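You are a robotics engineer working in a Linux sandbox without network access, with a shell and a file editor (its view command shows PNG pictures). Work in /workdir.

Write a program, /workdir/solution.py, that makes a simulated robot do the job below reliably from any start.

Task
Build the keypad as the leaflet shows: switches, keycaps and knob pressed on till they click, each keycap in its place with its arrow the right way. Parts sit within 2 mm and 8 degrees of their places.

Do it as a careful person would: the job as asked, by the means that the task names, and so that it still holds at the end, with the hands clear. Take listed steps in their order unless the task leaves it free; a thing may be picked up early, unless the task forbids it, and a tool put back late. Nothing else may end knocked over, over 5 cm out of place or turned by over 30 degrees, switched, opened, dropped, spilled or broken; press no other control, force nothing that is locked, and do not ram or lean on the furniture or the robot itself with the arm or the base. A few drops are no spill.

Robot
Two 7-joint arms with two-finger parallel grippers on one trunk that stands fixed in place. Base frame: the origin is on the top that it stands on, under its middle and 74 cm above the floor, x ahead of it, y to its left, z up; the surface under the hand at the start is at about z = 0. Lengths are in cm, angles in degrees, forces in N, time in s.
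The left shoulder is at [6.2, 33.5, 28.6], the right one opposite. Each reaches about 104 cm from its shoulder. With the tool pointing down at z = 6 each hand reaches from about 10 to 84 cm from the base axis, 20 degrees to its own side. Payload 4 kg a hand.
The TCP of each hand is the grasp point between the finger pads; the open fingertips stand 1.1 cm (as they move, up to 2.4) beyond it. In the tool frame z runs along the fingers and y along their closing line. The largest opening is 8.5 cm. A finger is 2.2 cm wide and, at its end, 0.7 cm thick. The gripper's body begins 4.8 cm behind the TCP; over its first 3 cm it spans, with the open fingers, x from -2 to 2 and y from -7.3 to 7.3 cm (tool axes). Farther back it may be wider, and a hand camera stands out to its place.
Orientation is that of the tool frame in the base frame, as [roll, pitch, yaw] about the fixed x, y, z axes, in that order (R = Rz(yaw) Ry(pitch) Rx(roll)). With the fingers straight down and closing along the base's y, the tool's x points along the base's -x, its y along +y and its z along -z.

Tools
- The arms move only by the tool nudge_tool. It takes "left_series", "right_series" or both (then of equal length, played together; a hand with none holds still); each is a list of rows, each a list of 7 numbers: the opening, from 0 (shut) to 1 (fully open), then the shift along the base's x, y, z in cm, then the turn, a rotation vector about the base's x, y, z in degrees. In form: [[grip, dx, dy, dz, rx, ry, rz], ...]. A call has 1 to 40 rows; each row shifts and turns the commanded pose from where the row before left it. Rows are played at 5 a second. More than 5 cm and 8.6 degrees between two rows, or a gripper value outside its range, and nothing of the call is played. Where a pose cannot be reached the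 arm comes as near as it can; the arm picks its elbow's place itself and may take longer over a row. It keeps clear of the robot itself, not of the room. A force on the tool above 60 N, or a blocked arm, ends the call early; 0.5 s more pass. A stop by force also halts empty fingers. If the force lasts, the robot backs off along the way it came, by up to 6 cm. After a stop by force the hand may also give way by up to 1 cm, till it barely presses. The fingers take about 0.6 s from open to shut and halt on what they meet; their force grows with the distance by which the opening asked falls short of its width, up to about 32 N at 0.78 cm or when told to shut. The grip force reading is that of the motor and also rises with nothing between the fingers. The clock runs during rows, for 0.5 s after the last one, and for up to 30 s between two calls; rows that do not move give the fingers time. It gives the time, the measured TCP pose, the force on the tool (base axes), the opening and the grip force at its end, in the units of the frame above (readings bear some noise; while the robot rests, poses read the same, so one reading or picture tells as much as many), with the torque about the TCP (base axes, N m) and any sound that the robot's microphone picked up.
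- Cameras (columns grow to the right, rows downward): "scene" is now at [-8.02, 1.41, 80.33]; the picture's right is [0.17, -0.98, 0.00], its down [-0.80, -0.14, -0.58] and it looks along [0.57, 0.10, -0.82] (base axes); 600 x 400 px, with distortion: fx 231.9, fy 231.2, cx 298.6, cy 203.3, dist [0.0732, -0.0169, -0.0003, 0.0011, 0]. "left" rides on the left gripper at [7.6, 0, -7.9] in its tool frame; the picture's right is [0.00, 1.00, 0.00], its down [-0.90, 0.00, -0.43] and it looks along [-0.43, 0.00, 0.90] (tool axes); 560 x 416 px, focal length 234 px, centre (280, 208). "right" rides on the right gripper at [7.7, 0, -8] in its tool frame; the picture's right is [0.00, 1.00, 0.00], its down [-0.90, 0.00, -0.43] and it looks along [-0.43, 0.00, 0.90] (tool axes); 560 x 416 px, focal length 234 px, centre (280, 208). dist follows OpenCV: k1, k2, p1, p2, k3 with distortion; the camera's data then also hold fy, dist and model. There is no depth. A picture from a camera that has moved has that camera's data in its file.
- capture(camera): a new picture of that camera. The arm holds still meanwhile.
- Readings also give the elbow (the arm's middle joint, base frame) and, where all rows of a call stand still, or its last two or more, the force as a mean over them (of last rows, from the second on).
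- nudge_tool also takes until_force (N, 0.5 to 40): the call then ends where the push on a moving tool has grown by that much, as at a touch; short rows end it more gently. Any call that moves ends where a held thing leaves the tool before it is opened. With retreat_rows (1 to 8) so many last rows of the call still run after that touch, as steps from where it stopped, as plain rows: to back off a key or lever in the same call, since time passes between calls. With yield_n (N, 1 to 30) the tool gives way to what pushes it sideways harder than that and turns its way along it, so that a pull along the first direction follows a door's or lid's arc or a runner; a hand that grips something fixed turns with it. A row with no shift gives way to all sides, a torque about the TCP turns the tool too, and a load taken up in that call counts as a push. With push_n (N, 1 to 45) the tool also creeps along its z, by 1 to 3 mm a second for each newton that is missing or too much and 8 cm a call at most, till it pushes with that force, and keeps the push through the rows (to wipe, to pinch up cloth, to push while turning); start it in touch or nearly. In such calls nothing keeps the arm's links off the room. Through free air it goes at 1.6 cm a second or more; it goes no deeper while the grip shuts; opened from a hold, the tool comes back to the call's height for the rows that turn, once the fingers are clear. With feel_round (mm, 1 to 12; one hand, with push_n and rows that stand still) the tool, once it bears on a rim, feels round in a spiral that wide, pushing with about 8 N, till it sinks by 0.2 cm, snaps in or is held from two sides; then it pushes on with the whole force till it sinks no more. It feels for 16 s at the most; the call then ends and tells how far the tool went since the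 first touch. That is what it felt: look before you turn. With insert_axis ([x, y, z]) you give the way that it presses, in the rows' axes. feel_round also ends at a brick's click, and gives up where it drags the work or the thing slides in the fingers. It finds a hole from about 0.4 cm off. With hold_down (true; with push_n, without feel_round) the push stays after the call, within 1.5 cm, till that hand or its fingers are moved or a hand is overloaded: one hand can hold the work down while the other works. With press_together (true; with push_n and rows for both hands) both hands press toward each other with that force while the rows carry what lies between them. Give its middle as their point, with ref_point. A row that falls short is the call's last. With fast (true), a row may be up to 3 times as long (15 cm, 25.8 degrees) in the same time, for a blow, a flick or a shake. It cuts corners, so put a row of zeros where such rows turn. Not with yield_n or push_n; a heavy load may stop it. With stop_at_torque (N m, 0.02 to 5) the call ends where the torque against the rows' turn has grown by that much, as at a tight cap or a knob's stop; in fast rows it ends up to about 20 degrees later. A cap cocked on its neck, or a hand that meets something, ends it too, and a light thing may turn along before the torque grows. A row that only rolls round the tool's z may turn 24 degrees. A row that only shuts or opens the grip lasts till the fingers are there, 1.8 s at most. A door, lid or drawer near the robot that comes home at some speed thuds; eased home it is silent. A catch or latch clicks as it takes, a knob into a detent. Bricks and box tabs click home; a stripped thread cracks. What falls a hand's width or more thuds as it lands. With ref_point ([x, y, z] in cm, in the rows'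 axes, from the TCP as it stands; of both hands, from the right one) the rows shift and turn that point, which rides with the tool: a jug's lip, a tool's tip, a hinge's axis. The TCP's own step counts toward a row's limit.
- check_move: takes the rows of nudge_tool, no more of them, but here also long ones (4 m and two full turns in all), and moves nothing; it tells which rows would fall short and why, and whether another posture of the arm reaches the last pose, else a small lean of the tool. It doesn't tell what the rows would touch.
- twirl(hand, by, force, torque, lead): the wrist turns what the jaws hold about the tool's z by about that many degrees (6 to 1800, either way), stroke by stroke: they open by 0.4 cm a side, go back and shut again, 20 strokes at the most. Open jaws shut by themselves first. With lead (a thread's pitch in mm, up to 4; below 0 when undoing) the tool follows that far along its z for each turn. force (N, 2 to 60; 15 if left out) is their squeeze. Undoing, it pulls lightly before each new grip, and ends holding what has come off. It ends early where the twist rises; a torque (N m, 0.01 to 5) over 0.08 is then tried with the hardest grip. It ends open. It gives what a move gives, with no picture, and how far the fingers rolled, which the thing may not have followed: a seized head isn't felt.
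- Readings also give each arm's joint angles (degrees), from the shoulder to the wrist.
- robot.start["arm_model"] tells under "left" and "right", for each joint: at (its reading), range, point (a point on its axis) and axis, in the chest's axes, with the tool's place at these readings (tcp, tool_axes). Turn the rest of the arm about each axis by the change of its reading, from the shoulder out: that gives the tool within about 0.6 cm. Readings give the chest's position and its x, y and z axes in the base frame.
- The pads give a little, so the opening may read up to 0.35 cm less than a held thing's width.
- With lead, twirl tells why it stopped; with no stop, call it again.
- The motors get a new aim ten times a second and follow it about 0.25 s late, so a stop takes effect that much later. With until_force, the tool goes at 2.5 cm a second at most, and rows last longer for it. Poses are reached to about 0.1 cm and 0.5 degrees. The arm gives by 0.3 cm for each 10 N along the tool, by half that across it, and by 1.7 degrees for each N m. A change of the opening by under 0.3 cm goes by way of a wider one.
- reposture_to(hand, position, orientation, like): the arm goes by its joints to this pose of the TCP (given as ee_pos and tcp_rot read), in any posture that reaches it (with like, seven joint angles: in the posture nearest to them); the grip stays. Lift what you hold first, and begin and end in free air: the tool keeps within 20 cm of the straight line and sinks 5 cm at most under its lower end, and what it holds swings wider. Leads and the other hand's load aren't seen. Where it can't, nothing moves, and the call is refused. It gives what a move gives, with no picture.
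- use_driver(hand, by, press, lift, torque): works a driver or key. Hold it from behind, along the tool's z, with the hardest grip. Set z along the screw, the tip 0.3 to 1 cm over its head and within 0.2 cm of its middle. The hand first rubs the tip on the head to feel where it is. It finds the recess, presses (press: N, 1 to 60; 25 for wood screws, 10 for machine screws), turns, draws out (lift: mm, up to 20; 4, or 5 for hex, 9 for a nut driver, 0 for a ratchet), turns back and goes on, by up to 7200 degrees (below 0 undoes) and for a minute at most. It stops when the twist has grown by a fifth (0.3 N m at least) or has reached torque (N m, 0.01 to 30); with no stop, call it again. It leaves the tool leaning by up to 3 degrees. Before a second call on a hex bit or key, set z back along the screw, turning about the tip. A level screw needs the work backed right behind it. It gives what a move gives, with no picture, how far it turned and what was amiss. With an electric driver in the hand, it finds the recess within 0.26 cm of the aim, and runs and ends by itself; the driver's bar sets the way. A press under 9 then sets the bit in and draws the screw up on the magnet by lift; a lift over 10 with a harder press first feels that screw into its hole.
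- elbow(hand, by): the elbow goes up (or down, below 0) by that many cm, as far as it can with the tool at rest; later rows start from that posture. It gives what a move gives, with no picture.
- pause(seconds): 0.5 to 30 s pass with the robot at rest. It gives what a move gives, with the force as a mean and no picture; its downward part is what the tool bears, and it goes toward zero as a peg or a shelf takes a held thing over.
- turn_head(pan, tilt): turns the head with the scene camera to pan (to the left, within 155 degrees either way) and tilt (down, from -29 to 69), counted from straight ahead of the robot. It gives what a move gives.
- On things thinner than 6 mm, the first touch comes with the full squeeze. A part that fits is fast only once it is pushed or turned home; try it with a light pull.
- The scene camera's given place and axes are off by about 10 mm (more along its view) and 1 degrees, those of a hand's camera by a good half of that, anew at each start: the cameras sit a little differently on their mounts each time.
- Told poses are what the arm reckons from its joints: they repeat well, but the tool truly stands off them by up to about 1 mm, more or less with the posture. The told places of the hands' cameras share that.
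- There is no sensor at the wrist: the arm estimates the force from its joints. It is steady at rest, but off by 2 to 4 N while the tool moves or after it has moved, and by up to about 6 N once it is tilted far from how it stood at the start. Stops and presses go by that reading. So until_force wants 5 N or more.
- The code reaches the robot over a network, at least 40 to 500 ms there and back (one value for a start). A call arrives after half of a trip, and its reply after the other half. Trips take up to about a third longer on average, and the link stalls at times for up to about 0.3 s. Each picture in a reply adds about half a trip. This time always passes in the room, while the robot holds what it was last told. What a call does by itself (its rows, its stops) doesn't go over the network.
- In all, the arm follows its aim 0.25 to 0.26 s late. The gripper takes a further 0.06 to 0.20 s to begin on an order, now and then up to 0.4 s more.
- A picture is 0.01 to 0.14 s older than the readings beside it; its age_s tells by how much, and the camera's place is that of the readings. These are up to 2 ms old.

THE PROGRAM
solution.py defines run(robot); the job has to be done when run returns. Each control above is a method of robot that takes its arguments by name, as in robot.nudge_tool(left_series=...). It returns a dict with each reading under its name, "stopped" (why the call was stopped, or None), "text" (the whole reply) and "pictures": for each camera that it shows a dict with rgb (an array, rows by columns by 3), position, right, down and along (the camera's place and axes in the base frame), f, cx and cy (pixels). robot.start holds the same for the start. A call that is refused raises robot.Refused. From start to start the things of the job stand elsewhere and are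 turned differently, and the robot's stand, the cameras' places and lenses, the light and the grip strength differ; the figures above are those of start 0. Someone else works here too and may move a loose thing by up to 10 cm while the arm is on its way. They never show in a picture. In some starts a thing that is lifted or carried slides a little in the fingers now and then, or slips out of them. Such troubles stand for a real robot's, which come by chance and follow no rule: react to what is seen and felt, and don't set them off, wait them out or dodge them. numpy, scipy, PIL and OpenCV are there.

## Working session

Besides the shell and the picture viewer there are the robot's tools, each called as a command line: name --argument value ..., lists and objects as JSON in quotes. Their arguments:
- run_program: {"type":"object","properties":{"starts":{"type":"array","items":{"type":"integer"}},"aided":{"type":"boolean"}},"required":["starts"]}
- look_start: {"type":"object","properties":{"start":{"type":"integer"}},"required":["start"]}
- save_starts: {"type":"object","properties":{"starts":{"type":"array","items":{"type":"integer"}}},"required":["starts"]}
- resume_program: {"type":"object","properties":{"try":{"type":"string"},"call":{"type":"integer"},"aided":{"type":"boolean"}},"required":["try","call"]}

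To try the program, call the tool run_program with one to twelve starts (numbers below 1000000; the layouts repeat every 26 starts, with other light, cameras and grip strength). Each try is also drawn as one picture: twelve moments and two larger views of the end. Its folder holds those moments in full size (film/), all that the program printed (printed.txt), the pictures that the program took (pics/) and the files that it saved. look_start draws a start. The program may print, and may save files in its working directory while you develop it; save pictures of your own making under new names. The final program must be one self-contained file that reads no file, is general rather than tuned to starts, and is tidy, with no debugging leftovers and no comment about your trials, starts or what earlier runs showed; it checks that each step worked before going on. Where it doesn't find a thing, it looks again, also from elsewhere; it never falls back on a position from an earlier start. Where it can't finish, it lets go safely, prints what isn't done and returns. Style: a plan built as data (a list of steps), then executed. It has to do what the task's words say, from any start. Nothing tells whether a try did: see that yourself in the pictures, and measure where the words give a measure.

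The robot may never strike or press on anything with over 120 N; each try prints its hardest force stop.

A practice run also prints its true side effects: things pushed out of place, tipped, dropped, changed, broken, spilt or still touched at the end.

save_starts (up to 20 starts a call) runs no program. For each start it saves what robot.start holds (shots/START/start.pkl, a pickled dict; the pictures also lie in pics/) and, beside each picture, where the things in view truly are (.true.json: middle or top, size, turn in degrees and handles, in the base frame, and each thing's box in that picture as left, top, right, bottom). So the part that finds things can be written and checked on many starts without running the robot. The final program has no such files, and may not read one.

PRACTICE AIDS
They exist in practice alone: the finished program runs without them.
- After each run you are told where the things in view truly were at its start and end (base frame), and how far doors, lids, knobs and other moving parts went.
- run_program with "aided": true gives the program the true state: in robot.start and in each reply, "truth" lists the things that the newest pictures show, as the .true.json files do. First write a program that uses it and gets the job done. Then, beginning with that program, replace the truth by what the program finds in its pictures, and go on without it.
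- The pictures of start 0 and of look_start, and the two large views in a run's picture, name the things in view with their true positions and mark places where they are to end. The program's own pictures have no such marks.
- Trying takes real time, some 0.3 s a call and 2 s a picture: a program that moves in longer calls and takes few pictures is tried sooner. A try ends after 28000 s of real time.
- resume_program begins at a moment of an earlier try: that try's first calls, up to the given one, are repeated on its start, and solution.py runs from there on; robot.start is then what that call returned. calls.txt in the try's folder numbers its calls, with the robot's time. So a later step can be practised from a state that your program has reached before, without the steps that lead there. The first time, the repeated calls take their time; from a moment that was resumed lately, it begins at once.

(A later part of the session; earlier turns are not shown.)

```bash
cd /workdir; mkdir -p dev; cat > dev/summ.py <<'E'
import json,pickle,numpy as np
for s in range(26):
    d=pickle.load(open(f'shots/{s}/start.pkl','rb'))
    t=json.load(open(f'shots/{s}/pics/000_scene.true.json'))['things']
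    print('==',s,d['left_ee_pos'],d['right_ee_pos'],d['head pan, tilt'],d['chest position'],d['pictures']['scene']['position'],d['pictures']['scene']['f'],d['pictures']['left']['f'],d['pictures']['right']['f'],d['pictures']['left']['rgb'].shape)
    print('   '+'; '.join(f"{x['name']} {x['centre']} {x['yaw']:.0f}"+(f" {x['size']}" if 'keycap' not in x['name'] and 'switch' not in x['name'] else '')+(f" tilt{x['tilt']}" if x['tilt'] else '') for x in t))
E
python3 dev/summ.py
```

```text
== 0 [45.66, 4.57, 24.91] [54.03, -44.07, 25.78] [10.0, 54.8] [0.0, -0.01, 28.58] [-8.02  1.41 80.33] 231.9 233.6 233.6 (416, 560, 3)
   keypad case [59.0, -15.3, 1.9] -121 [23.0, 5.4, 3.7]; key switch [73.1, -22.3, 1.0] -100; blue keycap [18.9, 7.5, 0.6] -123; key switch [68.5, -20.3, 1.0] 149; green keycap [46.8, 8.3, 0.6] -130; key switch [60.2, -25.8, 1.8] 135; orange keycap [12.8, 20.0, 0.6] 40; key switch [65.1, -45.7, 1.0] -104; purple keycap [27.0, 21.9, 0.6] 15; key switch [60.2, -31.8, 1.8] 135; teal keycap [33.9, 19.0, 0.6] -72; key switch [57.2, -28.8, 1.8] 135; red keycap [21.0, -3.2, 0.6] -23; copper knob [36.3, -3.0, 0.9] -74 [2.8, 2.8, 1.8]; leaflet [33.7, -29.9, 13.3] 142 [42.0, 19.3, 26.5]; water bottle [88.7, -61.2, 11.7] 45 [6.4, 6.4, 21.3]
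== 1 [51.5, 35.84, 24.59] [37.49, -2.48, 31.86] [21.0, 62.8] [0.01, -0.0, 28.58] [-9.43  2.52 79.28] 275.5 233.6 233.6 (416, 560, 3)
   keypad case [21.9, 9.2, 1.9] -19 [23.0, 5.4, 3.7]; key switch [20.7, 44.2, 1.8] -90; blue keycap [29.3, -19.4, 0.6] -63; key switch [20.7, 40.0, 1.8] -90; green keycap [22.3, -2.2, 0.6] -121; key switch [34.5, 22.3, 1.0] -148; orange keycap [29.3, -30.4, 0.6] -2; key switch [29.7, 45.1, 0.8] -165 tilt92; purple keycap [16.4, -23.6, 0.6] -175; key switch [25.8, 30.4, 1.0] 139; teal keycap [16.0, -15.4, 0.6] -72; key switch [21.1, 27.0, 1.0] -43; red keycap [29.4, -14.5, 0.6] -44; copper knob [30.5, -0.8, 0.9] 5 [2.8, 2.8, 1.8]; leaflet [51.8, 10.3, 13.3] -101 [42.0, 19.3, 26.5]
== 2 [54.14, 37.0, 27.32] [44.68, -10.75, 32.02] [-11.6, 60.2] [-0.01, 0.01, 28.59] [-8.75 -1.49 79.6 ] 222.2 233.6 233.6 (416, 560, 3)
   keypad case [45.7, 5.4, 1.9] 1 [23.0, 5.4, 3.7]; key switch [22.7, -25.0, 1.0] 132; blue keycap [66.7, 16.9, 0.6] 58; key switch [25.6, -11.1, 1.0] 79; green keycap [64.1, 2.7, 0.6] 115; key switch [42.8, -18.2, 1.0] -137; orange keycap [58.1, 31.7, 0.6] 66; key switch [17.0, -35.6, 1.0] -116; purple keycap [73.9, 26.2, 0.6] 111; key switch [16.9, -14.8, 0.8] 93 tilt92; teal keycap [65.0, 21.6, 0.6] 87; key switch [36.4, -10.5, 1.0] -42; red keycap [55.7, 25.5, 0.6] -6; copper knob [58.2, 17.0, 0.9] -88 [2.8, 2.8, 1.8]; leaflet [30.6, 27.4, 13.3] 41 [42.0, 19.3, 26.5]
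== 3 [54.02, 5.82, 28.46] [52.16, -28.81, 26.06] [-28.6, 61.2] [0.01, -0.0, 28.57] [-9.64 -3.48 79.47] 240.0 233.6 233.6 (416, 560, 3)
   keypad case [54.2, -20.6, 1.9] 125 [23.0, 5.4, 3.7]; key switch [19.2, -7.4, 1.0] 71 tilt28; blue keycap [77.8, -4.6, 0.6] -123; key switch [25.0, -14.3, 1.8] 0; green keycap [69.6, -23.9, 0.6] -160; key switch [44.4, -3.0, 1.0] -87; orange keycap [89.2, -12.9, 0.6] 152; key switch [12.2, -3.7, 1.0] 71; purple keycap [89.4, -8.1, 0.6] 68; key switch [27.2, 11.0, 1.0] 33; teal keycap [75.8, -25.8, 0.6] -57; key switch [37.2, -9.4, 1.0] -145; red keycap [60.8, -5.9, 0.6] -133; copper knob [69.2, -17.0, 0.9] -122 [2.8, 2.8, 1.8]; leaflet [54.9, 14.2, 13.3] -4 [42.0, 19.3, 26.5]
== 4 [45.92, 29.22, 25.13] [43.84, -13.9, 25.12] [9.5, 61.5] [0.01, 0.01, 28.57] [-8.89  1.2  79.44] 304.2 233.6 233.6 (416, 560, 3)
   keypad case [40.6, 13.6, 1.9] 30 [23.0, 5.4, 3.7]; key switch [66.4, -10.7, 1.0] 100; blue keycap [15.5, 23.7, 0.6] -87; key switch [56.1, -14.6, 1.8] 135; green keycap [20.4, 19.2, 0.6] -4; key switch [55.5, -1.3, 1.0] -11; orange keycap [10.0, 20.5, 0.6] -108; key switch [56.1, -20.6, 1.8] 135; purple keycap [27.5, 35.7, 0.6] -69; key switch [53.1, -17.6, 1.8] 135; teal keycap [31.8, 26.0, 0.6] 95; key switch [45.7, -18.1, 1.0] -61; red keycap [11.5, 3.6, 0.6] 115; copper knob [25.9, 13.5, 0.9] 0 [2.8, 2.8, 1.8]; leaflet [26.9, -19.8, 13.3] 137 [42.0, 19.3, 26.5]
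== 5 [44.16, 12.64, 26.96] [48.01, -25.41, 24.73] [13.1, 46.4] [0.0, -0.01, 28.57] [-7.18  2.06 81.6 ] 237.4 233.6 233.6 (416, 560, 3)
   keypad case [54.6, -5.0, 1.9] -31 [23.0, 5.4, 3.7]; key switch [44.3, -39.2, 1.8] 90; blue keycap [38.1, 26.1, 0.6] -28; key switch [44.0, -25.2, 0.8] -64 tilt92; green keycap [53.1, 22.8, 0.6] 132; key switch [47.8, -17.4, 1.0] -111; orange keycap [32.1, 24.2, 0.6] -106; key switch [29.4, -28.3, 1.0] -118; purple keycap [41.7, 37.1, 0.6] 138; key switch [36.3, -33.5, 0.8] 165 tilt92; teal keycap [43.3, 14.5, 0.6] -102; key switch [38.5, -25.6, 1.0] -65; red keycap [36.9, 10.2, 0.6] 39; copper knob [49.3, 6.7, 0.9] -25 [2.8, 2.8, 1.8]; leaflet [18.4, -1.7, 13.3] 95 [42.0, 19.3, 26.5]
== 6 [41.92, 18.86, 27.11] [43.05, -16.14, 26.76] [5.0, 61.9] [0.0, 0.01, 28.58] [-8.87  0.62 79.4 ] 277.2 233.6 233.6 (416, 560, 3)
   keypad case [31.6, -5.9, 1.9] 1 [23.0, 5.4, 3.7]; key switch [36.6, -25.2, 1.0] -105; blue keycap [67.1, 23.3, 0.6] 136; key switch [38.2, -28.7, 1.0] 52; green keycap [47.8, 12.5, 0.6] 2; key switch [39.2, -18.1, 1.0] 0; orange keycap [65.8, 34.9, 0.6] 3; key switch [8.1, -21.9, 1.0] -19; purple keycap [73.0, 13.0, 0.6] -123; key switch [17.8, -17.7, 1.8] 45; teal keycap [68.5, 5.7, 0.6] 82; key switch [20.7, -14.8, 1.8] 45; red keycap [55.4, 11.5, 0.6] -75; copper knob [49.2, 6.7, 0.9] -24 [2.8, 2.8, 1.8]; leaflet [32.5, 27.0, 13.3] 48 [42.0, 19.3, 26.5]
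== 7 [43.99, 13.55, 32.66] [46.98, -27.33, 34.61] [-2.0, 59.7] [-0.02, 0.02, 28.57] [-8.55 -0.26 79.67] 298.6 233.6 233.6 (416, 560, 3)
   keypad case [43.4, -13.9, 1.9] 102 [23.0, 5.4, 3.7]; key switch [44.5, -47.0, 1.0] 10; blue keycap [31.6, 23.6, 0.6] -60; key switch [44.3, -35.0, 1.8] 90; green keycap [31.0, 3.3, 0.6] 8; key switch [44.3, -30.8, 1.8] 90; orange keycap [24.0, 28.0, 0.6] -98; key switch [29.4, -44.3, 1.0] -139; purple keycap [29.2, 28.0, 0.6] -51; key switch [24.4, -29.3, 1.0] 101; teal keycap [36.0, 26.8, 0.6] 21; key switch [34.1, -28.8, 1.0] -101; red keycap [48.4, 23.7, 0.6] 71; copper knob [49.1, 4.7, 0.9] 79 [2.8, 2.8, 1.8]; leaflet [17.7, 1.3, 13.3] 89 [42.0, 19.3, 26.5]
== 8 [41.21, 20.27, 29.23] [50.18, -20.81, 28.76] [16.3, 46.8] [0.0, 0.0, 28.59] [-7.35  2.53 81.53] 234.7 233.6 233.6 (416, 560, 3)
   keypad case [50.9, 3.8, 1.9] -75 [23.0, 5.4, 3.7]; key switch [56.7, -20.7, 1.0] -25; blue keycap [37.5, 23.7, 0.6] 93; key switch [58.1, -15.0, 1.0] -84; green keycap [41.9, 17.9, 0.6] 171; key switch [52.3, -16.5, 1.0] -69; orange keycap [31.5, 27.9, 0.6] -170; key switch [40.1, -29.2, 1.8] 90; purple keycap [51.6, 50.1, 0.6] -19; key switch [40.1, -25.0, 1.8] 90; teal keycap [51.9, 36.3, 0.6] 75; key switch [39.8, -3.8, 1.0] 178; red keycap [32.2, 20.1, 0.6] 85; copper knob [47.8, 22.3, 0.9] -151 [2.8, 2.8, 1.8]; leaflet [16.5, 3.5, 13.3] 92 [42.0, 19.3, 26.5]
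== 9 [40.34, 22.07, 30.89] [42.97, -16.35, 32.74] [7.1, 66.6] [0.01, 0.01, 28.59] [-9.59  0.81 78.82] 229.8 233.6 233.6 (416, 560, 3)
   keypad case [15.1, 3.3, 1.9] -113 [23.0, 5.4, 3.7]; key switch [17.8, 34.8, 1.0] 143; blue keycap [27.8, -28.3, 0.6] 33; key switch [20.7, 30.0, 1.8] -90; green keycap [28.7, -15.4, 0.6] 112; key switch [20.7, 25.8, 1.8] -90; orange keycap [18.6, -27.6, 0.6] 115; key switch [30.8, 36.0, 1.0] -65; purple keycap [29.4, -41.9, 0.6] -147; key switch [30.1, 30.0, 1.0] -19; teal keycap [23.7, -34.0, 0.6] 121; key switch [24.9, 25.8, 1.8] -90; red keycap [29.1, -23.9, 0.6] -97; copper knob [15.5, -14.4, 0.9] 81 [2.8, 2.8, 1.8]; leaflet [48.4, -11.1, 13.3] -104 [42.0, 19.3, 26.5]
== 10 [42.31, 17.88, 30.12] [47.57, -26.37, 34.26] [8.6, 68.3] [-0.01, 0.01, 28.57] [-9.85  0.94 78.64] 224.0 233.6 233.6 (416, 560, 3)
   keypad case [39.8, 1.7, 1.9] 146 [23.0, 5.4, 3.7]; key switch [71.2, -15.4, 1.0] -45; blue keycap [9.3, 10.9, 0.6] 34; key switch [58.3, -8.0, 1.0] 26; green keycap [38.6, 16.8, 0.6] -38; key switch [50.1, -17.7, 1.0] 115; orange keycap [12.5, 13.6, 0.6] -104; key switch [60.0, -34.3, 1.0] 162; purple keycap [26.0, 16.3, 0.6] -81; key switch [52.0, -34.5, 1.0] 40; teal keycap [22.7, 19.8, 0.6] -61; key switch [54.7, -23.3, 1.0] 18; red keycap [20.3, 8.9, 0.6] 19; copper knob [29.9, -0.6, 0.9] -27 [2.8, 2.8, 1.8]; leaflet [26.5, -22.8, 13.3] 148 [42.0, 19.3, 26.5]
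== 11 [44.45, 11.51, 25.19] [46.58, -27.96, 26.99] [8.2, 51.8] [-0.02, -0.0, 28.59] [-7.62  1.2  80.77] 280.3 233.6 233.6 (416, 560, 3)
   keypad case [44.8, -1.6, 1.9] 114 [23.0, 5.4, 3.7]; key switch [75.5, -11.9, 1.0] 116; blue keycap [23.2, 21.2, 0.6] 4; key switch [63.1, -21.7, 1.8] 135; green keycap [24.8, 5.2, 0.6] -101; key switch [59.3, -12.6, 1.0] -122; orange keycap [17.3, 14.1, 0.6] 22; key switch [69.0, -29.5, 1.0] 71; purple keycap [28.0, 36.3, 0.6] 137; key switch [51.3, -27.9, 1.0] 113; teal keycap [17.0, 21.7, 0.6] 139; key switch [50.0, -23.1, 1.0] 34; red keycap [20.8, 10.1, 0.6] -17; copper knob [50.1, 12.6, 0.9] -66 [2.8, 2.8, 1.8]; leaflet [29.0, -27.2, 13.3] 140 [42.0, 19.3, 26.5]
== 12 [36.73, 8.05, 34.14] [45.9, -28.94, 26.51] [-2.7, 62.2] [-0.01, 0.0, 28.58] [-8.83 -0.33 79.26] 224.9 233.6 233.6 (416, 560, 3)
   keypad case [52.8, -3.4, 1.9] 166 [23.0, 5.4, 3.7]; key switch [76.3, -15.6, 1.0] -93; blue keycap [9.5, 8.5, 0.6] -5; key switch [63.1, -21.7, 1.8] 135; green keycap [17.2, 12.3, 0.6] 155; key switch [66.3, -10.1, 1.0] 31; orange keycap [4.3, 18.1, 0.6] 101; key switch [61.7, -38.8, 1.0] -154; purple keycap [24.3, 28.0, 0.6] 20; key switch [58.3, -27.1, 1.0] 76; teal keycap [32.1, 21.5, 0.6] 95; key switch [57.2, -21.7, 1.8] 135; red keycap [28.1, 5.8, 0.6] -55; copper knob [31.3, 9.2, 0.9] 25 [2.8, 2.8, 1.8]; leaflet [29.7, -25.7, 13.3] 119 [42.0, 19.3, 26.5]
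== 13 [54.11, 4.76, 33.9] [42.27, -34.26, 33.28] [-20.7, 53.4] [-0.01, 0.01, 28.59] [-8.26 -2.92 80.53] 256.5 233.6 233.6 (416, 560, 3)
   keypad case [51.5, -27.7, 1.9] -44 [23.0, 5.4, 3.7]; key switch [7.8, -23.6, 1.0] -45; blue keycap [76.8, 1.3, 0.6] -83; key switch [30.7, -10.5, 1.0] 142; green keycap [58.1, -2.5, 0.6] -37; key switch [21.3, -23.2, 1.0] 83; orange keycap [91.3, 1.6, 0.6] -77; key switch [10.8, -10.1, 1.8] 0; purple keycap [72.6, -13.5, 0.6] 178; key switch [15.0, -10.1, 1.8] 0; teal keycap [76.3, -6.3, 0.6] -12; key switch [21.1, -6.7, 0.8] -110 tilt92; red keycap [64.5, -6.0, 0.6] 146; copper knob [58.5, -10.8, 0.9] -9 [2.8, 2.8, 1.8]; leaflet [44.6, 16.0, 13.3] -15 [42.0, 19.3, 26.5]
== 14 [45.56, 6.1, 27.12] [48.55, -42.27, 34.63] [-5.1, 55.0] [-0.01, 0.01, 28.59] [-7.95 -0.72 80.31] 283.9 233.6 233.6 (416, 560, 3)
   keypad case [55.1, -15.0, 1.9] 101 [23.0, 5.4, 3.7]; key switch [24.4, -24.1, 1.0] 129; blue keycap [72.8, -11.6, 0.6] 26; key switch [25.0, -14.3, 1.8] 0; green keycap [75.7, -30.0, 0.6] -24; key switch [41.8, -18.9, 1.0] 62; orange keycap [86.1, -2.7, 0.6] 89; key switch [20.8, -10.1, 1.8] 0; purple keycap [91.1, -18.4, 0.6] 36; key switch [25.0, -10.1, 1.8] 0; teal keycap [82.5, -24.1, 0.6] 20; key switch [47.3, -5.4, 1.0] -67; red keycap [77.6, -25.1, 0.6] -154; copper knob [68.7, -23.8, 0.9] -64 [2.8, 2.8, 1.8]; leaflet [55.0, 15.7, 13.3] 15 [42.0, 19.3, 26.5]
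== 15 [46.39, 42.24, 34.07] [37.47, -3.37, 28.5] [15.1, 68.8] [-0.02, 0.01, 28.57] [-10.07   1.6   78.59] 284.2 233.6 233.6 (416, 560, 3)
   keypad case [20.0, 12.7, 1.9] -165 [23.0, 5.4, 3.7]; key switch [35.0, 45.8, 1.0] 119; blue keycap [25.0, -31.8, 0.6] 27; key switch [20.7, 30.0, 1.8] -90; green keycap [17.8, -11.2, 0.6] -107; key switch [20.7, 25.8, 1.8] -90; orange keycap [19.0, -23.7, 0.6] -58; key switch [31.4, 34.8, 1.0] 99; purple keycap [27.4, -27.1, 0.6] -2; key switch [24.9, 30.0, 1.8] -90; teal keycap [25.6, -18.9, 0.6] 6; key switch [30.5, 22.2, 1.0] 46; red keycap [32.9, -10.6, 0.6] 70; copper knob [23.9, -11.1, 0.9] -122 [2.8, 2.8, 1.8]; leaflet [51.8, -0.8, 13.3] -105 [42.0, 19.3, 26.5]; lid [25.5, 71.0, 22.0] 180 [3.2, 3.2, 1.3]
== 16 [39.94, 22.72, 33.26] [49.78, -21.93, 30.46] [0.3, 59.4] [0.01, 0.01, 28.58] [-8.500e+00  3.000e-02  7.971e+01] 298.6 233.6 233.6 (416, 560, 3)
   keypad case [50.1, 3.2, 1.9] -46 [23.0, 5.4, 3.7]; key switch [69.0, -19.3, 1.0] 46; blue keycap [14.8, 17.4, 0.6] 27; key switch [59.2, -11.4, 1.0] -163; green keycap [32.9, 5.5, 0.6] -37; key switch [65.0, -8.8, 1.0] 110; orange keycap [17.5, 33.0, 0.6] -158; key switch [48.5, -33.5, 1.0] 63; purple keycap [21.5, 26.5, 0.6] -40; key switch [54.3, -32.5, 1.0] 21; teal keycap [27.5, 16.9, 0.6] 45; key switch [55.5, -23.8, 0.8] 96 tilt92; red keycap [36.9, 13.3, 0.6] 151; copper knob [24.4, 8.6, 0.9] 55 [2.8, 2.8, 1.8]; leaflet [25.4, -15.4, 13.3] 143 [42.0, 19.3, 26.5]
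== 17 [42.65, 17.26, 32.59] [47.39, -26.62, 30.98] [-9.7, 62.7] [-0.0, -0.01, 28.58] [-9.07 -1.18 79.28] 266.3 233.6 233.6 (416, 560, 3)
   keypad case [50.3, 6.2, 1.9] 34 [23.0, 5.4, 3.7]; key switch [75.3, -15.4, 1.0] -35; blue keycap [13.6, 16.7, 0.6] 65; key switch [56.5, -6.1, 1.0] -6; green keycap [32.9, 23.8, 0.6] 75; key switch [42.9, -13.6, 1.0] -109; orange keycap [5.2, 16.6, 0.6] -43; key switch [63.1, -27.7, 1.8] 135; purple keycap [25.4, 16.7, 0.6] -21; key switch [48.8, -34.5, 1.0] -109; teal keycap [21.2, 4.0, 0.6] 60; key switch [52.2, -17.5, 1.0] -170; red keycap [26.0, 0.4, 0.6] -25; copper knob [39.9, 12.9, 0.9] -176 [2.8, 2.8, 1.8]; leaflet [23.8, -23.1, 13.3] 139 [42.0, 19.3, 26.5]
== 18 [43.71, 14.24, 31.19] [50.41, -20.22, 27.99] [-5.5, 54.4] [0.01, -0.0, 28.59] [-7.88 -0.78 80.39] 272.9 233.6 233.6 (416, 560, 3)
   keypad case [52.9, 0.6, 1.9] -69 [23.0, 5.4, 3.7]; key switch [68.3, -22.4, 1.0] 68; blue keycap [36.7, 13.7, 0.6] -143; key switch [59.4, -29.2, 1.0] 156; green keycap [53.8, 23.5, 0.6] 152; key switch [65.0, -16.3, 1.0] -93; orange keycap [33.9, 28.7, 0.6] -90; key switch [33.0, -32.8, 1.0] -94; purple keycap [55.2, 33.9, 0.6] 154; key switch [45.1, -30.0, 1.8] 90; teal keycap [58.2, 29.0, 0.6] -12; key switch [45.1, -25.8, 1.8] 90; red keycap [46.9, 20.0, 0.6] 106; copper knob [35.4, 6.4, 0.9] 61 [2.8, 2.8, 1.8]; leaflet [18.5, -0.7, 13.3] 92 [42.0, 19.3, 26.5]
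== 19 [42.9, 16.46, 28.05] [49.83, -21.67, 26.11] [-1.4, 61.0] [0.02, 0.0, 28.58] [-8.72 -0.18 79.5 ] 248.2 233.6 233.6 (416, 560, 3)
   keypad case [44.8, 7.3, 1.9] -135 [23.0, 5.4, 3.7]; key switch [69.2, -7.4, 1.0] 133; blue keycap [11.0, 14.0, 0.6] 74; key switch [63.1, -21.7, 1.8] 135; green keycap [25.7, 11.6, 0.6] -127; key switch [59.6, -10.7, 1.0] 49; orange keycap [10.4, 23.2, 0.6] 113; key switch [59.1, -38.7, 1.0] -38; purple keycap [14.3, 34.3, 0.6] 4; key switch [60.2, -24.7, 1.8] 135; teal keycap [29.3, 20.4, 0.6] -67; key switch [54.1, -25.1, 1.0] 89; red keycap [23.7, 5.1, 0.6] -146; copper knob [32.6, 12.8, 0.9] -167 [2.8, 2.8, 1.8]; leaflet [25.9, -16.2, 13.3] 133 [42.0, 19.3, 26.5]
== 20 [37.03, 27.33, 34.17] [37.61, -0.14, 25.69] [11.5, 55.7] [-0.01, 0.0, 28.58] [-8.18  1.6  80.2 ] 245.1 233.6 233.6 (416, 560, 3)
   keypad case [57.6, 14.6, 1.9] -112 [23.0, 5.4, 3.7]; key switch [76.5, 31.0, 1.0] -45; blue keycap [37.2, 10.9, 0.6] 32; key switch [77.0, 22.8, 1.0] 119; green keycap [26.0, 13.7, 0.6] 136; key switch [61.4, 29.5, 1.0] 129; orange keycap [20.2, 23.2, 0.6] -168; key switch [89.2, 10.1, 1.8] -180; purple keycap [14.9, 16.9, 0.6] 163; key switch [85.0, 10.1, 1.8] -180; teal keycap [36.1, 15.6, 0.6] 15; key switch [70.4, -2.4, 1.0] -133; red keycap [29.2, 21.7, 0.6] 121; copper knob [41.1, 24.4, 0.9] 15 [2.8, 2.8, 1.8]; leaflet [42.7, -11.9, 13.3] 177 [42.0, 19.3, 26.5]
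== 21 [37.64, -0.37, 26.01] [47.09, -44.74, 33.55] [-17.0, 56.7] [0.01, -0.01, 28.57] [-8.49 -2.3  80.06] 241.7 233.6 233.6 (416, 560, 3)
   keypad case [46.5, -24.5, 1.9] -18 [23.0, 5.4, 3.7]; key switch [20.8, -14.3, 1.8] 0; blue keycap [80.7, -6.6, 0.6] -179; key switch [25.0, -14.3, 1.8] 0; green keycap [75.6, -22.5, 0.6] 16; key switch [32.5, -16.7, 0.9] 13 tilt36; orange keycap [76.9, -17.2, 0.6] -84; key switch [21.4, -7.0, 1.0] 58; purple keycap [78.8, -13.0, 0.6] 31; key switch [41.1, -13.8, 1.0] 39; teal keycap [74.3, -26.3, 0.6] -90; key switch [37.0, -8.9, 1.0] 44; red keycap [63.2, -12.3, 0.6] 27; copper knob [65.6, -18.2, 0.9] 31 [2.8, 2.8, 1.8]; leaflet [60.1, 12.2, 13.3] 7 [42.0, 19.3, 26.5]
== 22 [41.7, 19.33, 26.72] [43.02, -16.28, 28.2] [-0.6, 57.6] [0.01, 0.01, 28.59] [-8.26 -0.08 79.94] 256.2 233.6 233.6 (416, 560, 3)
   keypad case [49.0, 2.2, 1.9] 40 [23.0, 5.4, 3.7]; key switch [35.5, -31.9, 1.0] 166; blue keycap [32.2, 40.4, 0.6] 92; key switch [30.8, -32.0, 1.0] 98; green keycap [47.2, 19.7, 0.6] 155; key switch [46.9, -18.2, 0.8] -111 tilt92; orange keycap [41.4, 48.5, 0.6] 175; key switch [44.5, -43.2, 1.0] 117; purple keycap [60.7, 32.7, 0.6] 96; key switch [40.1, -25.0, 1.8] 90; teal keycap [29.5, 31.9, 0.6] -46; key switch [40.1, -20.8, 1.8] 90; red keycap [35.4, 19.0, 0.6] -159; copper knob [42.1, 16.1, 0.9] 3 [2.8, 2.8, 1.8]; leaflet [16.8, -1.0, 13.3] 91 [42.0, 19.3, 26.5]
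== 23 [43.38, 15.39, 29.07] [51.23, -18.1, 24.49] [9.0, 62.0] [-0.0, 0.02, 28.58] [-8.94  1.12 79.38] 298.4 233.6 233.6 (416, 560, 3)
   keypad case [51.3, 3.1, 1.9] -115 [23.0, 5.4, 3.7]; key switch [66.1, -24.7, 1.8] 135; blue keycap [20.9, 22.0, 0.6] -127; key switch [73.7, -17.0, 1.0] -6; green keycap [41.4, 22.9, 0.6] 99; key switch [60.0, -1.6, 1.0] -127; orange keycap [4.3, 13.7, 0.6] 103; key switch [71.4, -30.9, 1.0] 60; purple keycap [12.8, 22.5, 0.6] 19; key switch [59.7, -10.7, 1.0] 155; teal keycap [24.5, 28.2, 0.6] 82; key switch [50.7, -21.1, 1.0] 42; red keycap [19.5, 7.7, 0.6] 125; copper knob [41.4, 9.5, 0.9] 116 [2.8, 2.8, 1.8]; leaflet [25.1, -21.4, 13.3] 145 [42.0, 19.3, 26.5]
== 24 [42.82, 16.97, 34.43] [43.16, -16.02, 27.58] [18.2, 64.5] [-0.01, 0.0, 28.57] [-9.56  2.12 79.07] 300.8 233.6 233.6 (416, 560, 3)
   keypad case [51.5, 1.1, 1.9] -137 [23.0, 5.4, 3.7]; key switch [66.4, -15.1, 1.0] -27; blue keycap [18.6, 20.4, 0.6] -57; key switch [63.1, -21.7, 1.8] 135; green keycap [33.5, 19.7, 0.6] 158; key switch [55.6, -13.8, 1.0] 39; orange keycap [11.0, 17.7, 0.6] 141; key switch [52.5, -25.7, 1.0] 52; purple keycap [10.7, 26.6, 0.6] 56; key switch [54.0, -17.5, 1.0] -98; teal keycap [25.7, 33.2, 0.6] 31; key switch [48.0, -14.1, 1.0] -82; red keycap [25.7, 15.9, 0.6] 98; copper knob [39.8, 8.1, 0.9] 123 [2.8, 2.8, 1.8]; leaflet [26.4, -23.2, 13.3] 122 [42.0, 19.3, 26.5]
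== 25 [42.24, 17.99, 32.65] [43.48, -15.03, 31.39] [5.1, 52.0] [-0.01, 0.02, 28.56] [-7.59  0.75 80.73] 241.4 233.6 233.6 (416, 560, 3)
   keypad case [62.9, -4.8, 1.9] -31 [23.0, 5.4, 3.7]; key switch [55.2, -25.0, 1.0] 39; blue keycap [34.5, 26.5, 0.6] -155; key switch [53.9, -18.4, 1.0] -43; green keycap [41.7, 11.9, 0.6] 18; key switch [58.6, -20.5, 1.0] -113; orange keycap [37.1, 42.7, 0.6] -119; key switch [38.7, -24.7, 1.0] -29; purple keycap [59.8, 40.8, 0.6] -110; key switch [45.1, -30.0, 1.8] 90; teal keycap [40.5, 35.6, 0.6] -65; key switch [45.1, -25.8, 1.8] 90; red keycap [43.0, 23.0, 0.6] 154; copper knob [53.1, 7.6, 0.9] 54 [2.8, 2.8, 1.8]; leaflet [20.3, -4.4, 13.3] 102 [42.0, 19.3, 26.5]
```

```bash
cd /workdir; cat > dev/mont.py <<'E'
import pickle,numpy as np,cv2,sys
for k,rng in enumerate([range(0,9),range(9,18),range(18,26)]):
    ims=[]
    for s in rng:
        d=pickle.load(open(f'shots/{s}/start.pkl','rb'))
        im=d['pictures']['scene']['rgb'][:,:,::-1].copy()
        cv2.putText(im,str(s),(5,25),0,0.8,(0,255,255),2)
        ims.append(im)
    while len(ims)<9: ims.append(ims[0]*0)
    cv2.imwrite(f'dev/m{k}.png',np.vstack([np.hstack(ims[i*3:i*3+3]) for i in range(3)]))
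E
python3 dev/mont.py
```

```text
(no output)
```

View /workdir/dev/m0.png

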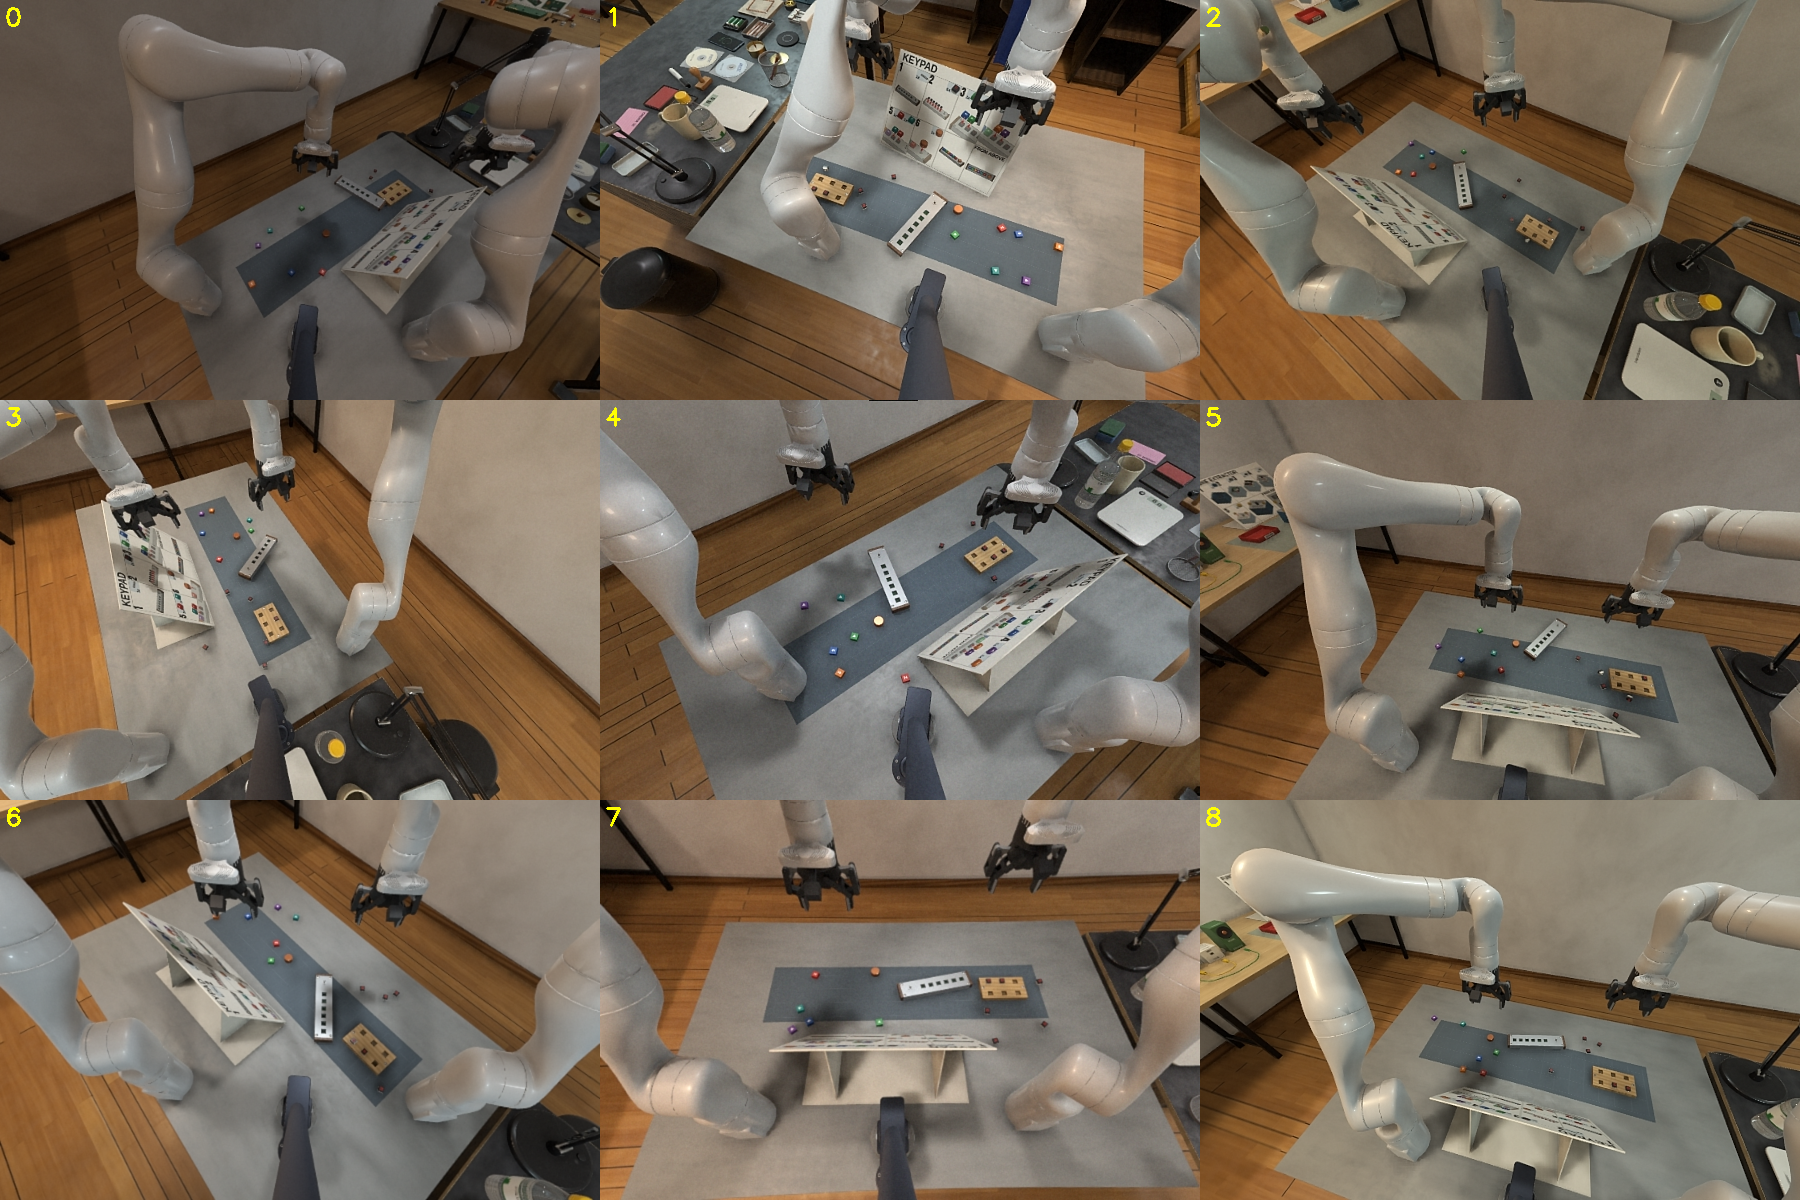

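View /workdir/dev/m1.png

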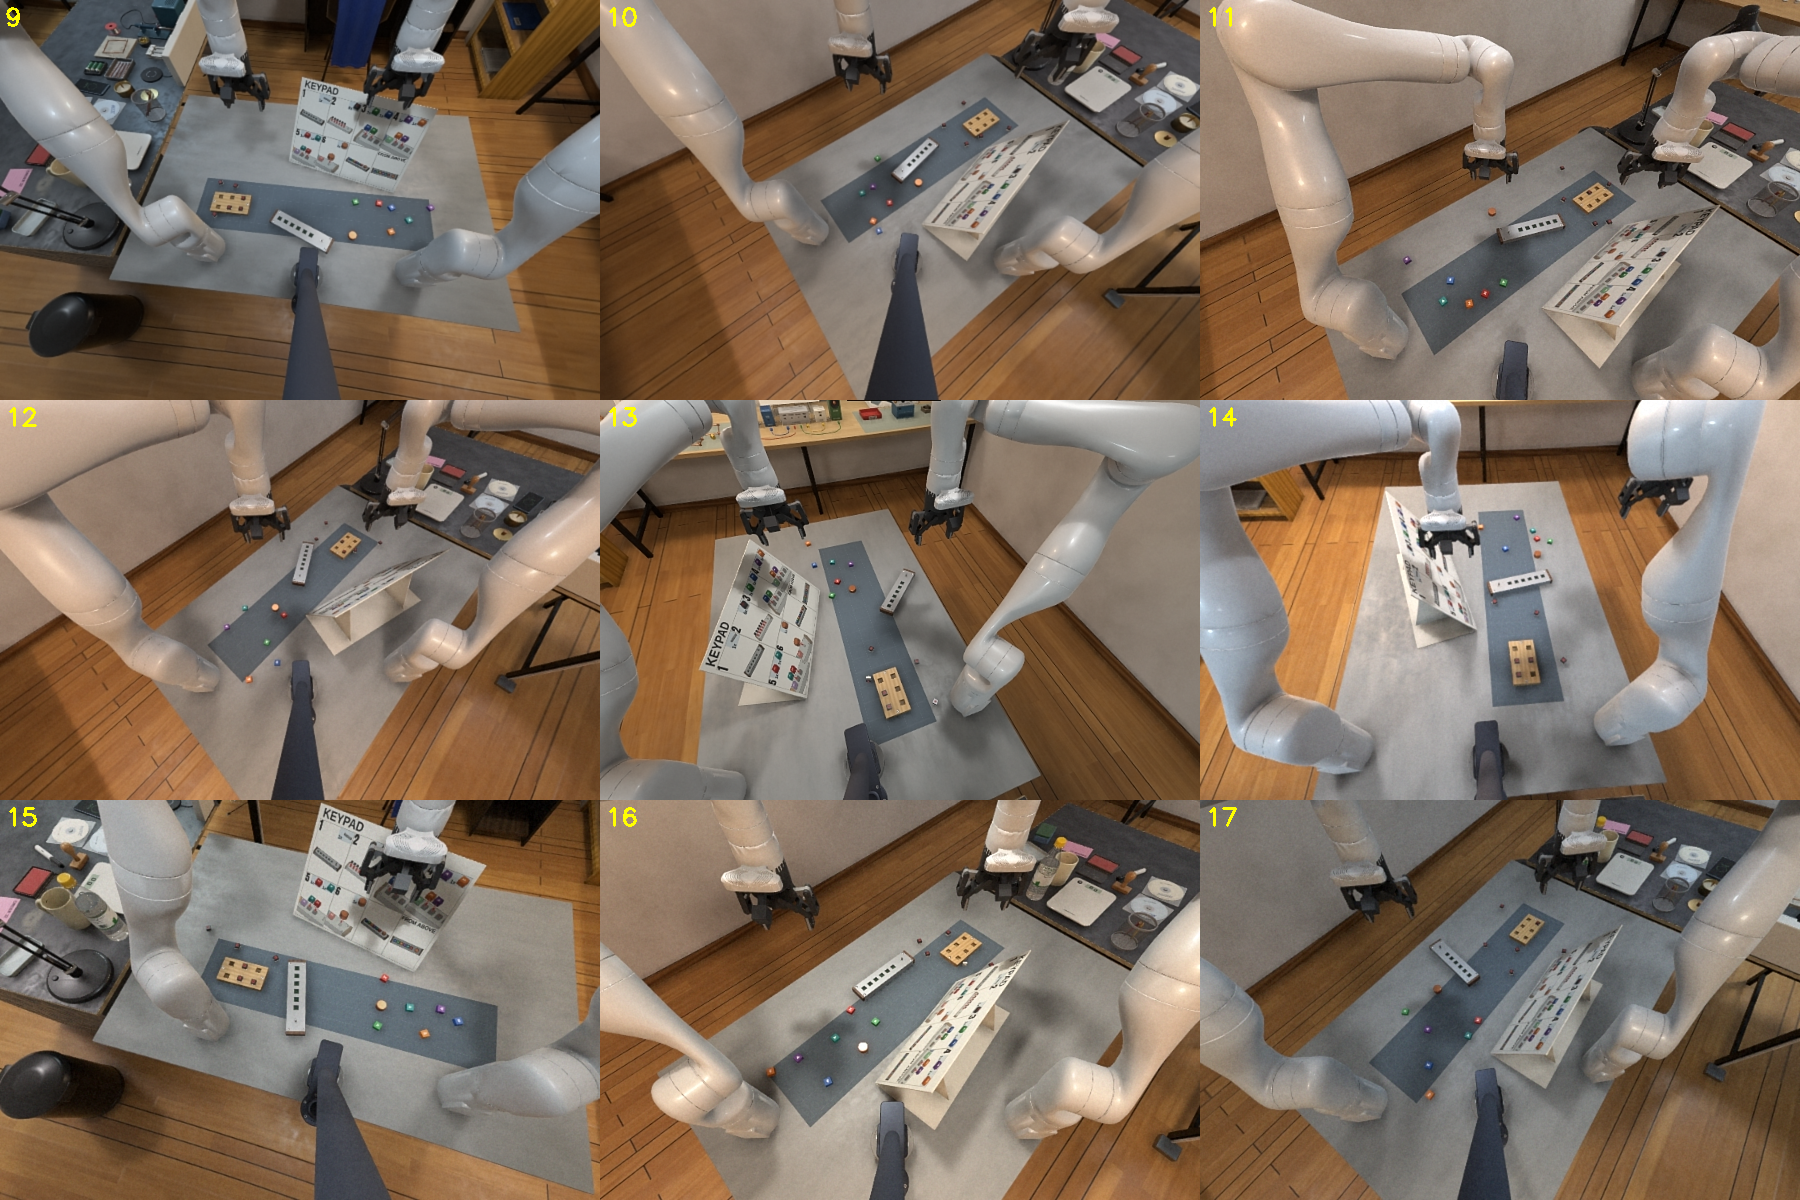

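View /workdir/runs/002_start1/pics/000_right.png

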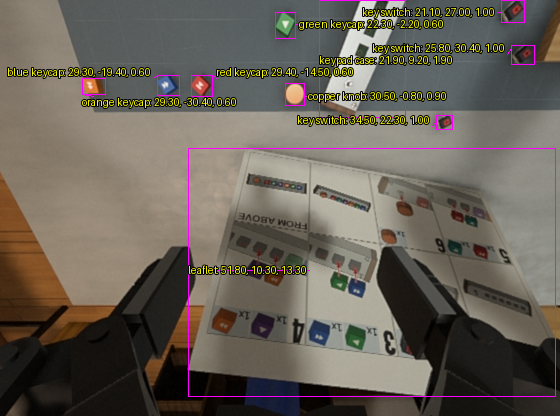

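```bash
cd /workdir; cat > dev/lib0.py <<'E'
import numpy as np, cv2, pickle
from scipy.spatial.transform import Rotation as Rot

def rot_of(rpy): return Rot.from_euler('xyz', rpy, degrees=True).as_matrix()
def down(yaw=0.0):
    return Rot.from_euler('z', yaw, degrees=True).as_matrix() @ np.diag([-1.0, 1.0, -1.0])
CAM_P=np.array([7.65,0,-7.95]); CAM_A=np.array([-0.428,0,0.904])
class R0:
    def __init__(s, robot):
        s.r=robot; s.last=robot.start; s.grip={'left':1.0,'right':1.0}; s.n=0
    def pose(s,h): return np.array(s.last[h+'_ee_pos'],float), rot_of(s.last[h+'_tcp_rot'])
    def show(s,h,tag=''):
        l=s.last
        print(tag,'t',l['t'],l[h+'_ee_pos'],l[h+'_tcp_rot'],'F',l[h+'_contact_force'],'op',l[h+'_opening'],l[h+'_grasp_force'],'q',l[h+'_joint angles'],'stop',l['stopped'])
    def go(s,h,p,R=None,grip=None,step=4.5,astep=8,hold=0,**kw):
        p0,R0_=s.pose(h)
        if R is None: R=R0_
        if grip is not None: s.grip[h]=grip
        d=np.array(p,float)-p0; rv=Rot.from_matrix(R@R0_.T).as_rotvec(degrees=True)
        n=max(1,int(np.ceil(max(np.linalg.norm(d)/step,np.linalg.norm(rv)/astep))))
        rows=[[s.grip[h],*(d/n),*(rv/n)]]*n+[[s.grip[h],0,0,0,0,0,0]]*hold
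        while rows:
            s.last=s.r.nudge_tool(**{h+'_series':[list(map(float,r)) for r in rows[:40]]},**kw); rows=rows[40:]
            if s.last['stopped']: break
        s.show(h,'go')
        return s.last
    def cap(s,c):
        r=s.r.capture(camera=c)
        pickle.dump((r,s.last),open(f'cap{s.n:03d}.pkl','wb')); s.n+=1
        return r
    def look(s,h,target,R,dist):
        p=np.array(target,float)-R@(CAM_P+CAM_A*dist)
        s.go(h,p,R,hold=1); return s.cap(h)
E
cat dev/lib0.py > solution.py; cat >> solution.py <<'E'

def run(robot):
    b=R0(robot)
    print(robot.start.get('truth'))
    print([m for m in dir(robot) if not m.startswith('_')])
    yaw=-101; c=np.array([51.8,10.3,13.3])
    ex=np.array([np.cos(np.radians(yaw)),np.sin(np.radians(yaw)),0]); ey=np.array([-ex[1],ex[0],0])
    up=ey*0.45+np.array([0,0,0.89])
    c=c-ey*2.5
    Rz=Rot.from_euler('z',yaw+90,degrees=True).as_matrix()
    R=Rz@Rot.from_euler('y',-30,degrees=True).as_matrix()@down()
    r=b.look('right',c,R,30)
    print(r['text']); print(r.keys()); print(b.last['text']); print(b.last.keys(), b.last['pictures'].keys())
    for u,v in [(-11,6),(11,6),(11,-4),(-11,-4)]:
        b.look('right',c+ex*u+up*v,R,19)
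    b.go('right',[30,5,20],down())
    b.look('right',[21.9,9.2,2],down(71),17)
    b.go('right',[25,-5,15],down())
    b.look('right',[29.3,-17,1],down(),14)
    b.look('right',[16.2,-19,1],down(),14)
    b.look('right',[28,-1,1],down(),14)
    b.go('right',[30,-20,20],down())
    b.look('left',[27,43,1],down(),15)
    b.look('left',[24,29,1],down(),14)
E
```

```text
(no output)
```

run_program --starts '[1]' --aided true

```text
start 1: the program ran to its end; ended at 27 s after 25 calls; force stops 0; side effects: none; picture: runs/004_start1/film.png
truly, at the start (base frame, cm): keypad case middle [21.9, 9.2, 1.9], turned -19.0 degrees; key switch middle [20.7, 44.2, 1.8], turned -90.0 degrees; blue keycap middle [29.3, -19.4, 0.6], turned -63.0 degrees; key switch middle [20.7, 40.0, 1.8], turned -90.0 degrees; green keycap middle [22.3, -2.2, 0.6], turned -121.0 degrees; key switch middle [34.5, 22.3, 1.0], turned -148.0 degrees; orange keycap middle [29.3, -30.4, 0.6], turned -2.0 degrees; key switch middle [29.7, 45.1, 0.8], turned -165.0 degrees; purple keycap middle [16.4, -23.6, 0.6], turned -175.0 degrees; key switch middle [25.8, 30.4, 1.0], turned 139.0 degrees; teal keycap middle [16.0, -15.4, 0.6], turned -72.0 degrees; key switch middle [21.1, 27.0, 1.0], turned -43.0 degrees; red keycap middle [29.4, -14.5, 0.6], turned -44.0 degrees; copper knob middle [30.5, -0.8, 0.9], turned 5.0 degrees; leaflet middle [51.8, 10.3, 13.3], turned -101.0 degrees
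truly, at the end (base frame, cm): keypad case middle [21.9, 9.2, 1.9], turned -19.0 degrees; key switch middle [20.7, 44.2, 1.8], turned -90.0 degrees; blue keycap middle [29.3, -19.4, 0.6], turned -63.0 degrees; key switch middle [20.7, 40.0, 1.8], turned -90.0 degrees; green keycap middle [22.3, -2.2, 0.6], turned -121.0 degrees; key switch middle [34.5, 22.3, 1.0], turned -148.0 degrees; orange keycap middle [29.3, -30.4, 0.6], turned -2.0 degrees; key switch middle [29.7, 45.1, 0.8], turned -165.0 degrees; purple keycap middle [16.4, -23.6, 0.6], turned -175.0 degrees; key switch middle [25.8, 30.4, 1.0], turned 139.0 degrees; teal keycap middle [16.0, -15.4, 0.6], turned -72.0 degrees; key switch middle [21.1, 27.0, 1.0], turned -43.0 degrees; red keycap middle [29.4, -14.5, 0.6], turned -44.0 degrees; copper knob middle [30.5, -0.8, 0.9], turned 5.0 degrees; leaflet middle [51.8, 10.3, 13.3], turned -101.0 degrees; water bottle middle [25.5, 81.0, 11.7], turned 180.0 degrees
80.0]
chest position: [0.01, -0.0, 28.58]
chest axes: [[1.0, 0.0, 0.0], [0.0, 1.0, 0.0], [0.0, 0.0, 1.0]]
head pan, tilt: [21.0, 62.8]
dict_keys(['stopped', 'text', 't', 'left_ee_pos', 'left_tcp_rot', 'left_contact_force', 'left_wrist_torque', 'left_opening', 'left_grasp_force', 'left_joint angles', 'left_elbow', 'right_ee_pos', 'right_tcp_rot', 'right_contact_force', 'right_wrist_torque', 'right_opening', 'right_grasp_force', 'right_joint angles', 'right_elbow', 'right hand out of reach, approached as far as the arm can', "right joints allow a turn about the tool's z of", 'chest position', 'chest axes', 'head pan, tilt', 'truth', 'pictures']) dict_keys([])
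go t 2.2 [36.48, 6.27, 29.37] [-179.4, 16.3, 174.4] F [-0.2, -1.0, -2.7] op 8.52 0.1 q [59.2, 22.1, -3.3, 83.6, 17.6, 69.5, 106.6] stop None
go t 3.8 [45.03, 0.36, 26.41] [-179.8, 30.0, 169.1] F [-1.1, 1.2, -3.3] op 8.52 0.0 q [58.9, 21.7, 3.1, 95.6, 32.8, 55.1, 95.6] stop None
go t 5.4 [40.47, 1.29, 17.54] [179.8, 29.9, 168.8] F [-1.1, -0.1, -2.0] op 8.52 0.2 q [67.0, 27.0, 6.3, 106.7, 38.5, 43.6, 79.6] stop None
go t 7.6 [44.72, 22.92, 17.43] [-179.9, 30.0, 168.9] F [-0.9, 0.4, -2.8] op 8.52 0.2 q [68.9, 52.9, 2.0, 55.1, 30.1, 68.7, 90.8] stop None
go t 9.8 [29.99, 4.89, 20.08] [179.8, 0.0, -180.0] F [0.9, -0.3, -2.0] op 8.52 0.1 q [46.4, 25.9, -16.0, 95.0, 7.9, 60.1, 115.2] stop None
go t 12.4 [22.03, 9.65, 9.36] [-179.9, -0.3, -108.9] F [0.7, 0.1, -2.4] op 8.52 0.1 q [49.1, 39.2, -31.1, 100.8, 26.4, 47.7, 158.4] stop None
go t 15.0 [24.98, -5.03, 15.06] [179.9, 0.6, 179.9] F [-0.1, 0.2, -4.5] op 8.52 0.2 q [42.2, 17.8, -17.2, 119.7, 8.2, 43.2, 115.4] stop None
go t 16.6 [30.94, -17.0, 5.69] [-179.9, -0.1, -179.9] F [0.9, -0.5, -3.0] op 8.52 0.0 q [24.2, 27.4, -10.7, 132.9, 14.1, 20.9, 133.1] stop None
go t 18.4 [23.07, -18.18, 5.76] [-179.8, 0.0, -179.8] F [0.2, 0.3, -2.0] op 8.52 0.1 q [31.0, 23.3, -12.6, 145.1, 23.0, 13.2, 115.1] stop None
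go t 20.4 [29.69, -0.94, 5.74] [179.8, -0.2, 179.7] F [2.2, -1.0, -2.1] op 8.52 0.2 q [40.4, 35.6, -17.9, 114.2, 18.6, 33.0, 108.7] stop None
go t 22.3 [29.92, -20.07, 19.99] [179.9, 0.1, -179.7] F [2.0, -0.8, -3.5] op 8.52 0.1 q [5.0, 4.6, -24.4, 124.5, 2.3, 51.2, 149.4] stop None
go t 24.6 [28.23, 43.01, 6.64] [-180.0, 0.2, -179.9] F [-1.7, 0.6, 0.4] op 8.52 0.0 q [11.3, 26.5, 47.5, 143.3, -48.7, 26.1, -101.4] stop None
go t 26.5 [27.82, 40.36, 6.41] [179.7, 0.0, -179.9] F [-1.1, 0.8, 0.0] op 8.52 0.1 q [-5.6, 21.3, 16.4, 145.0, -21.8, 15.4, -138.0] stop None
```

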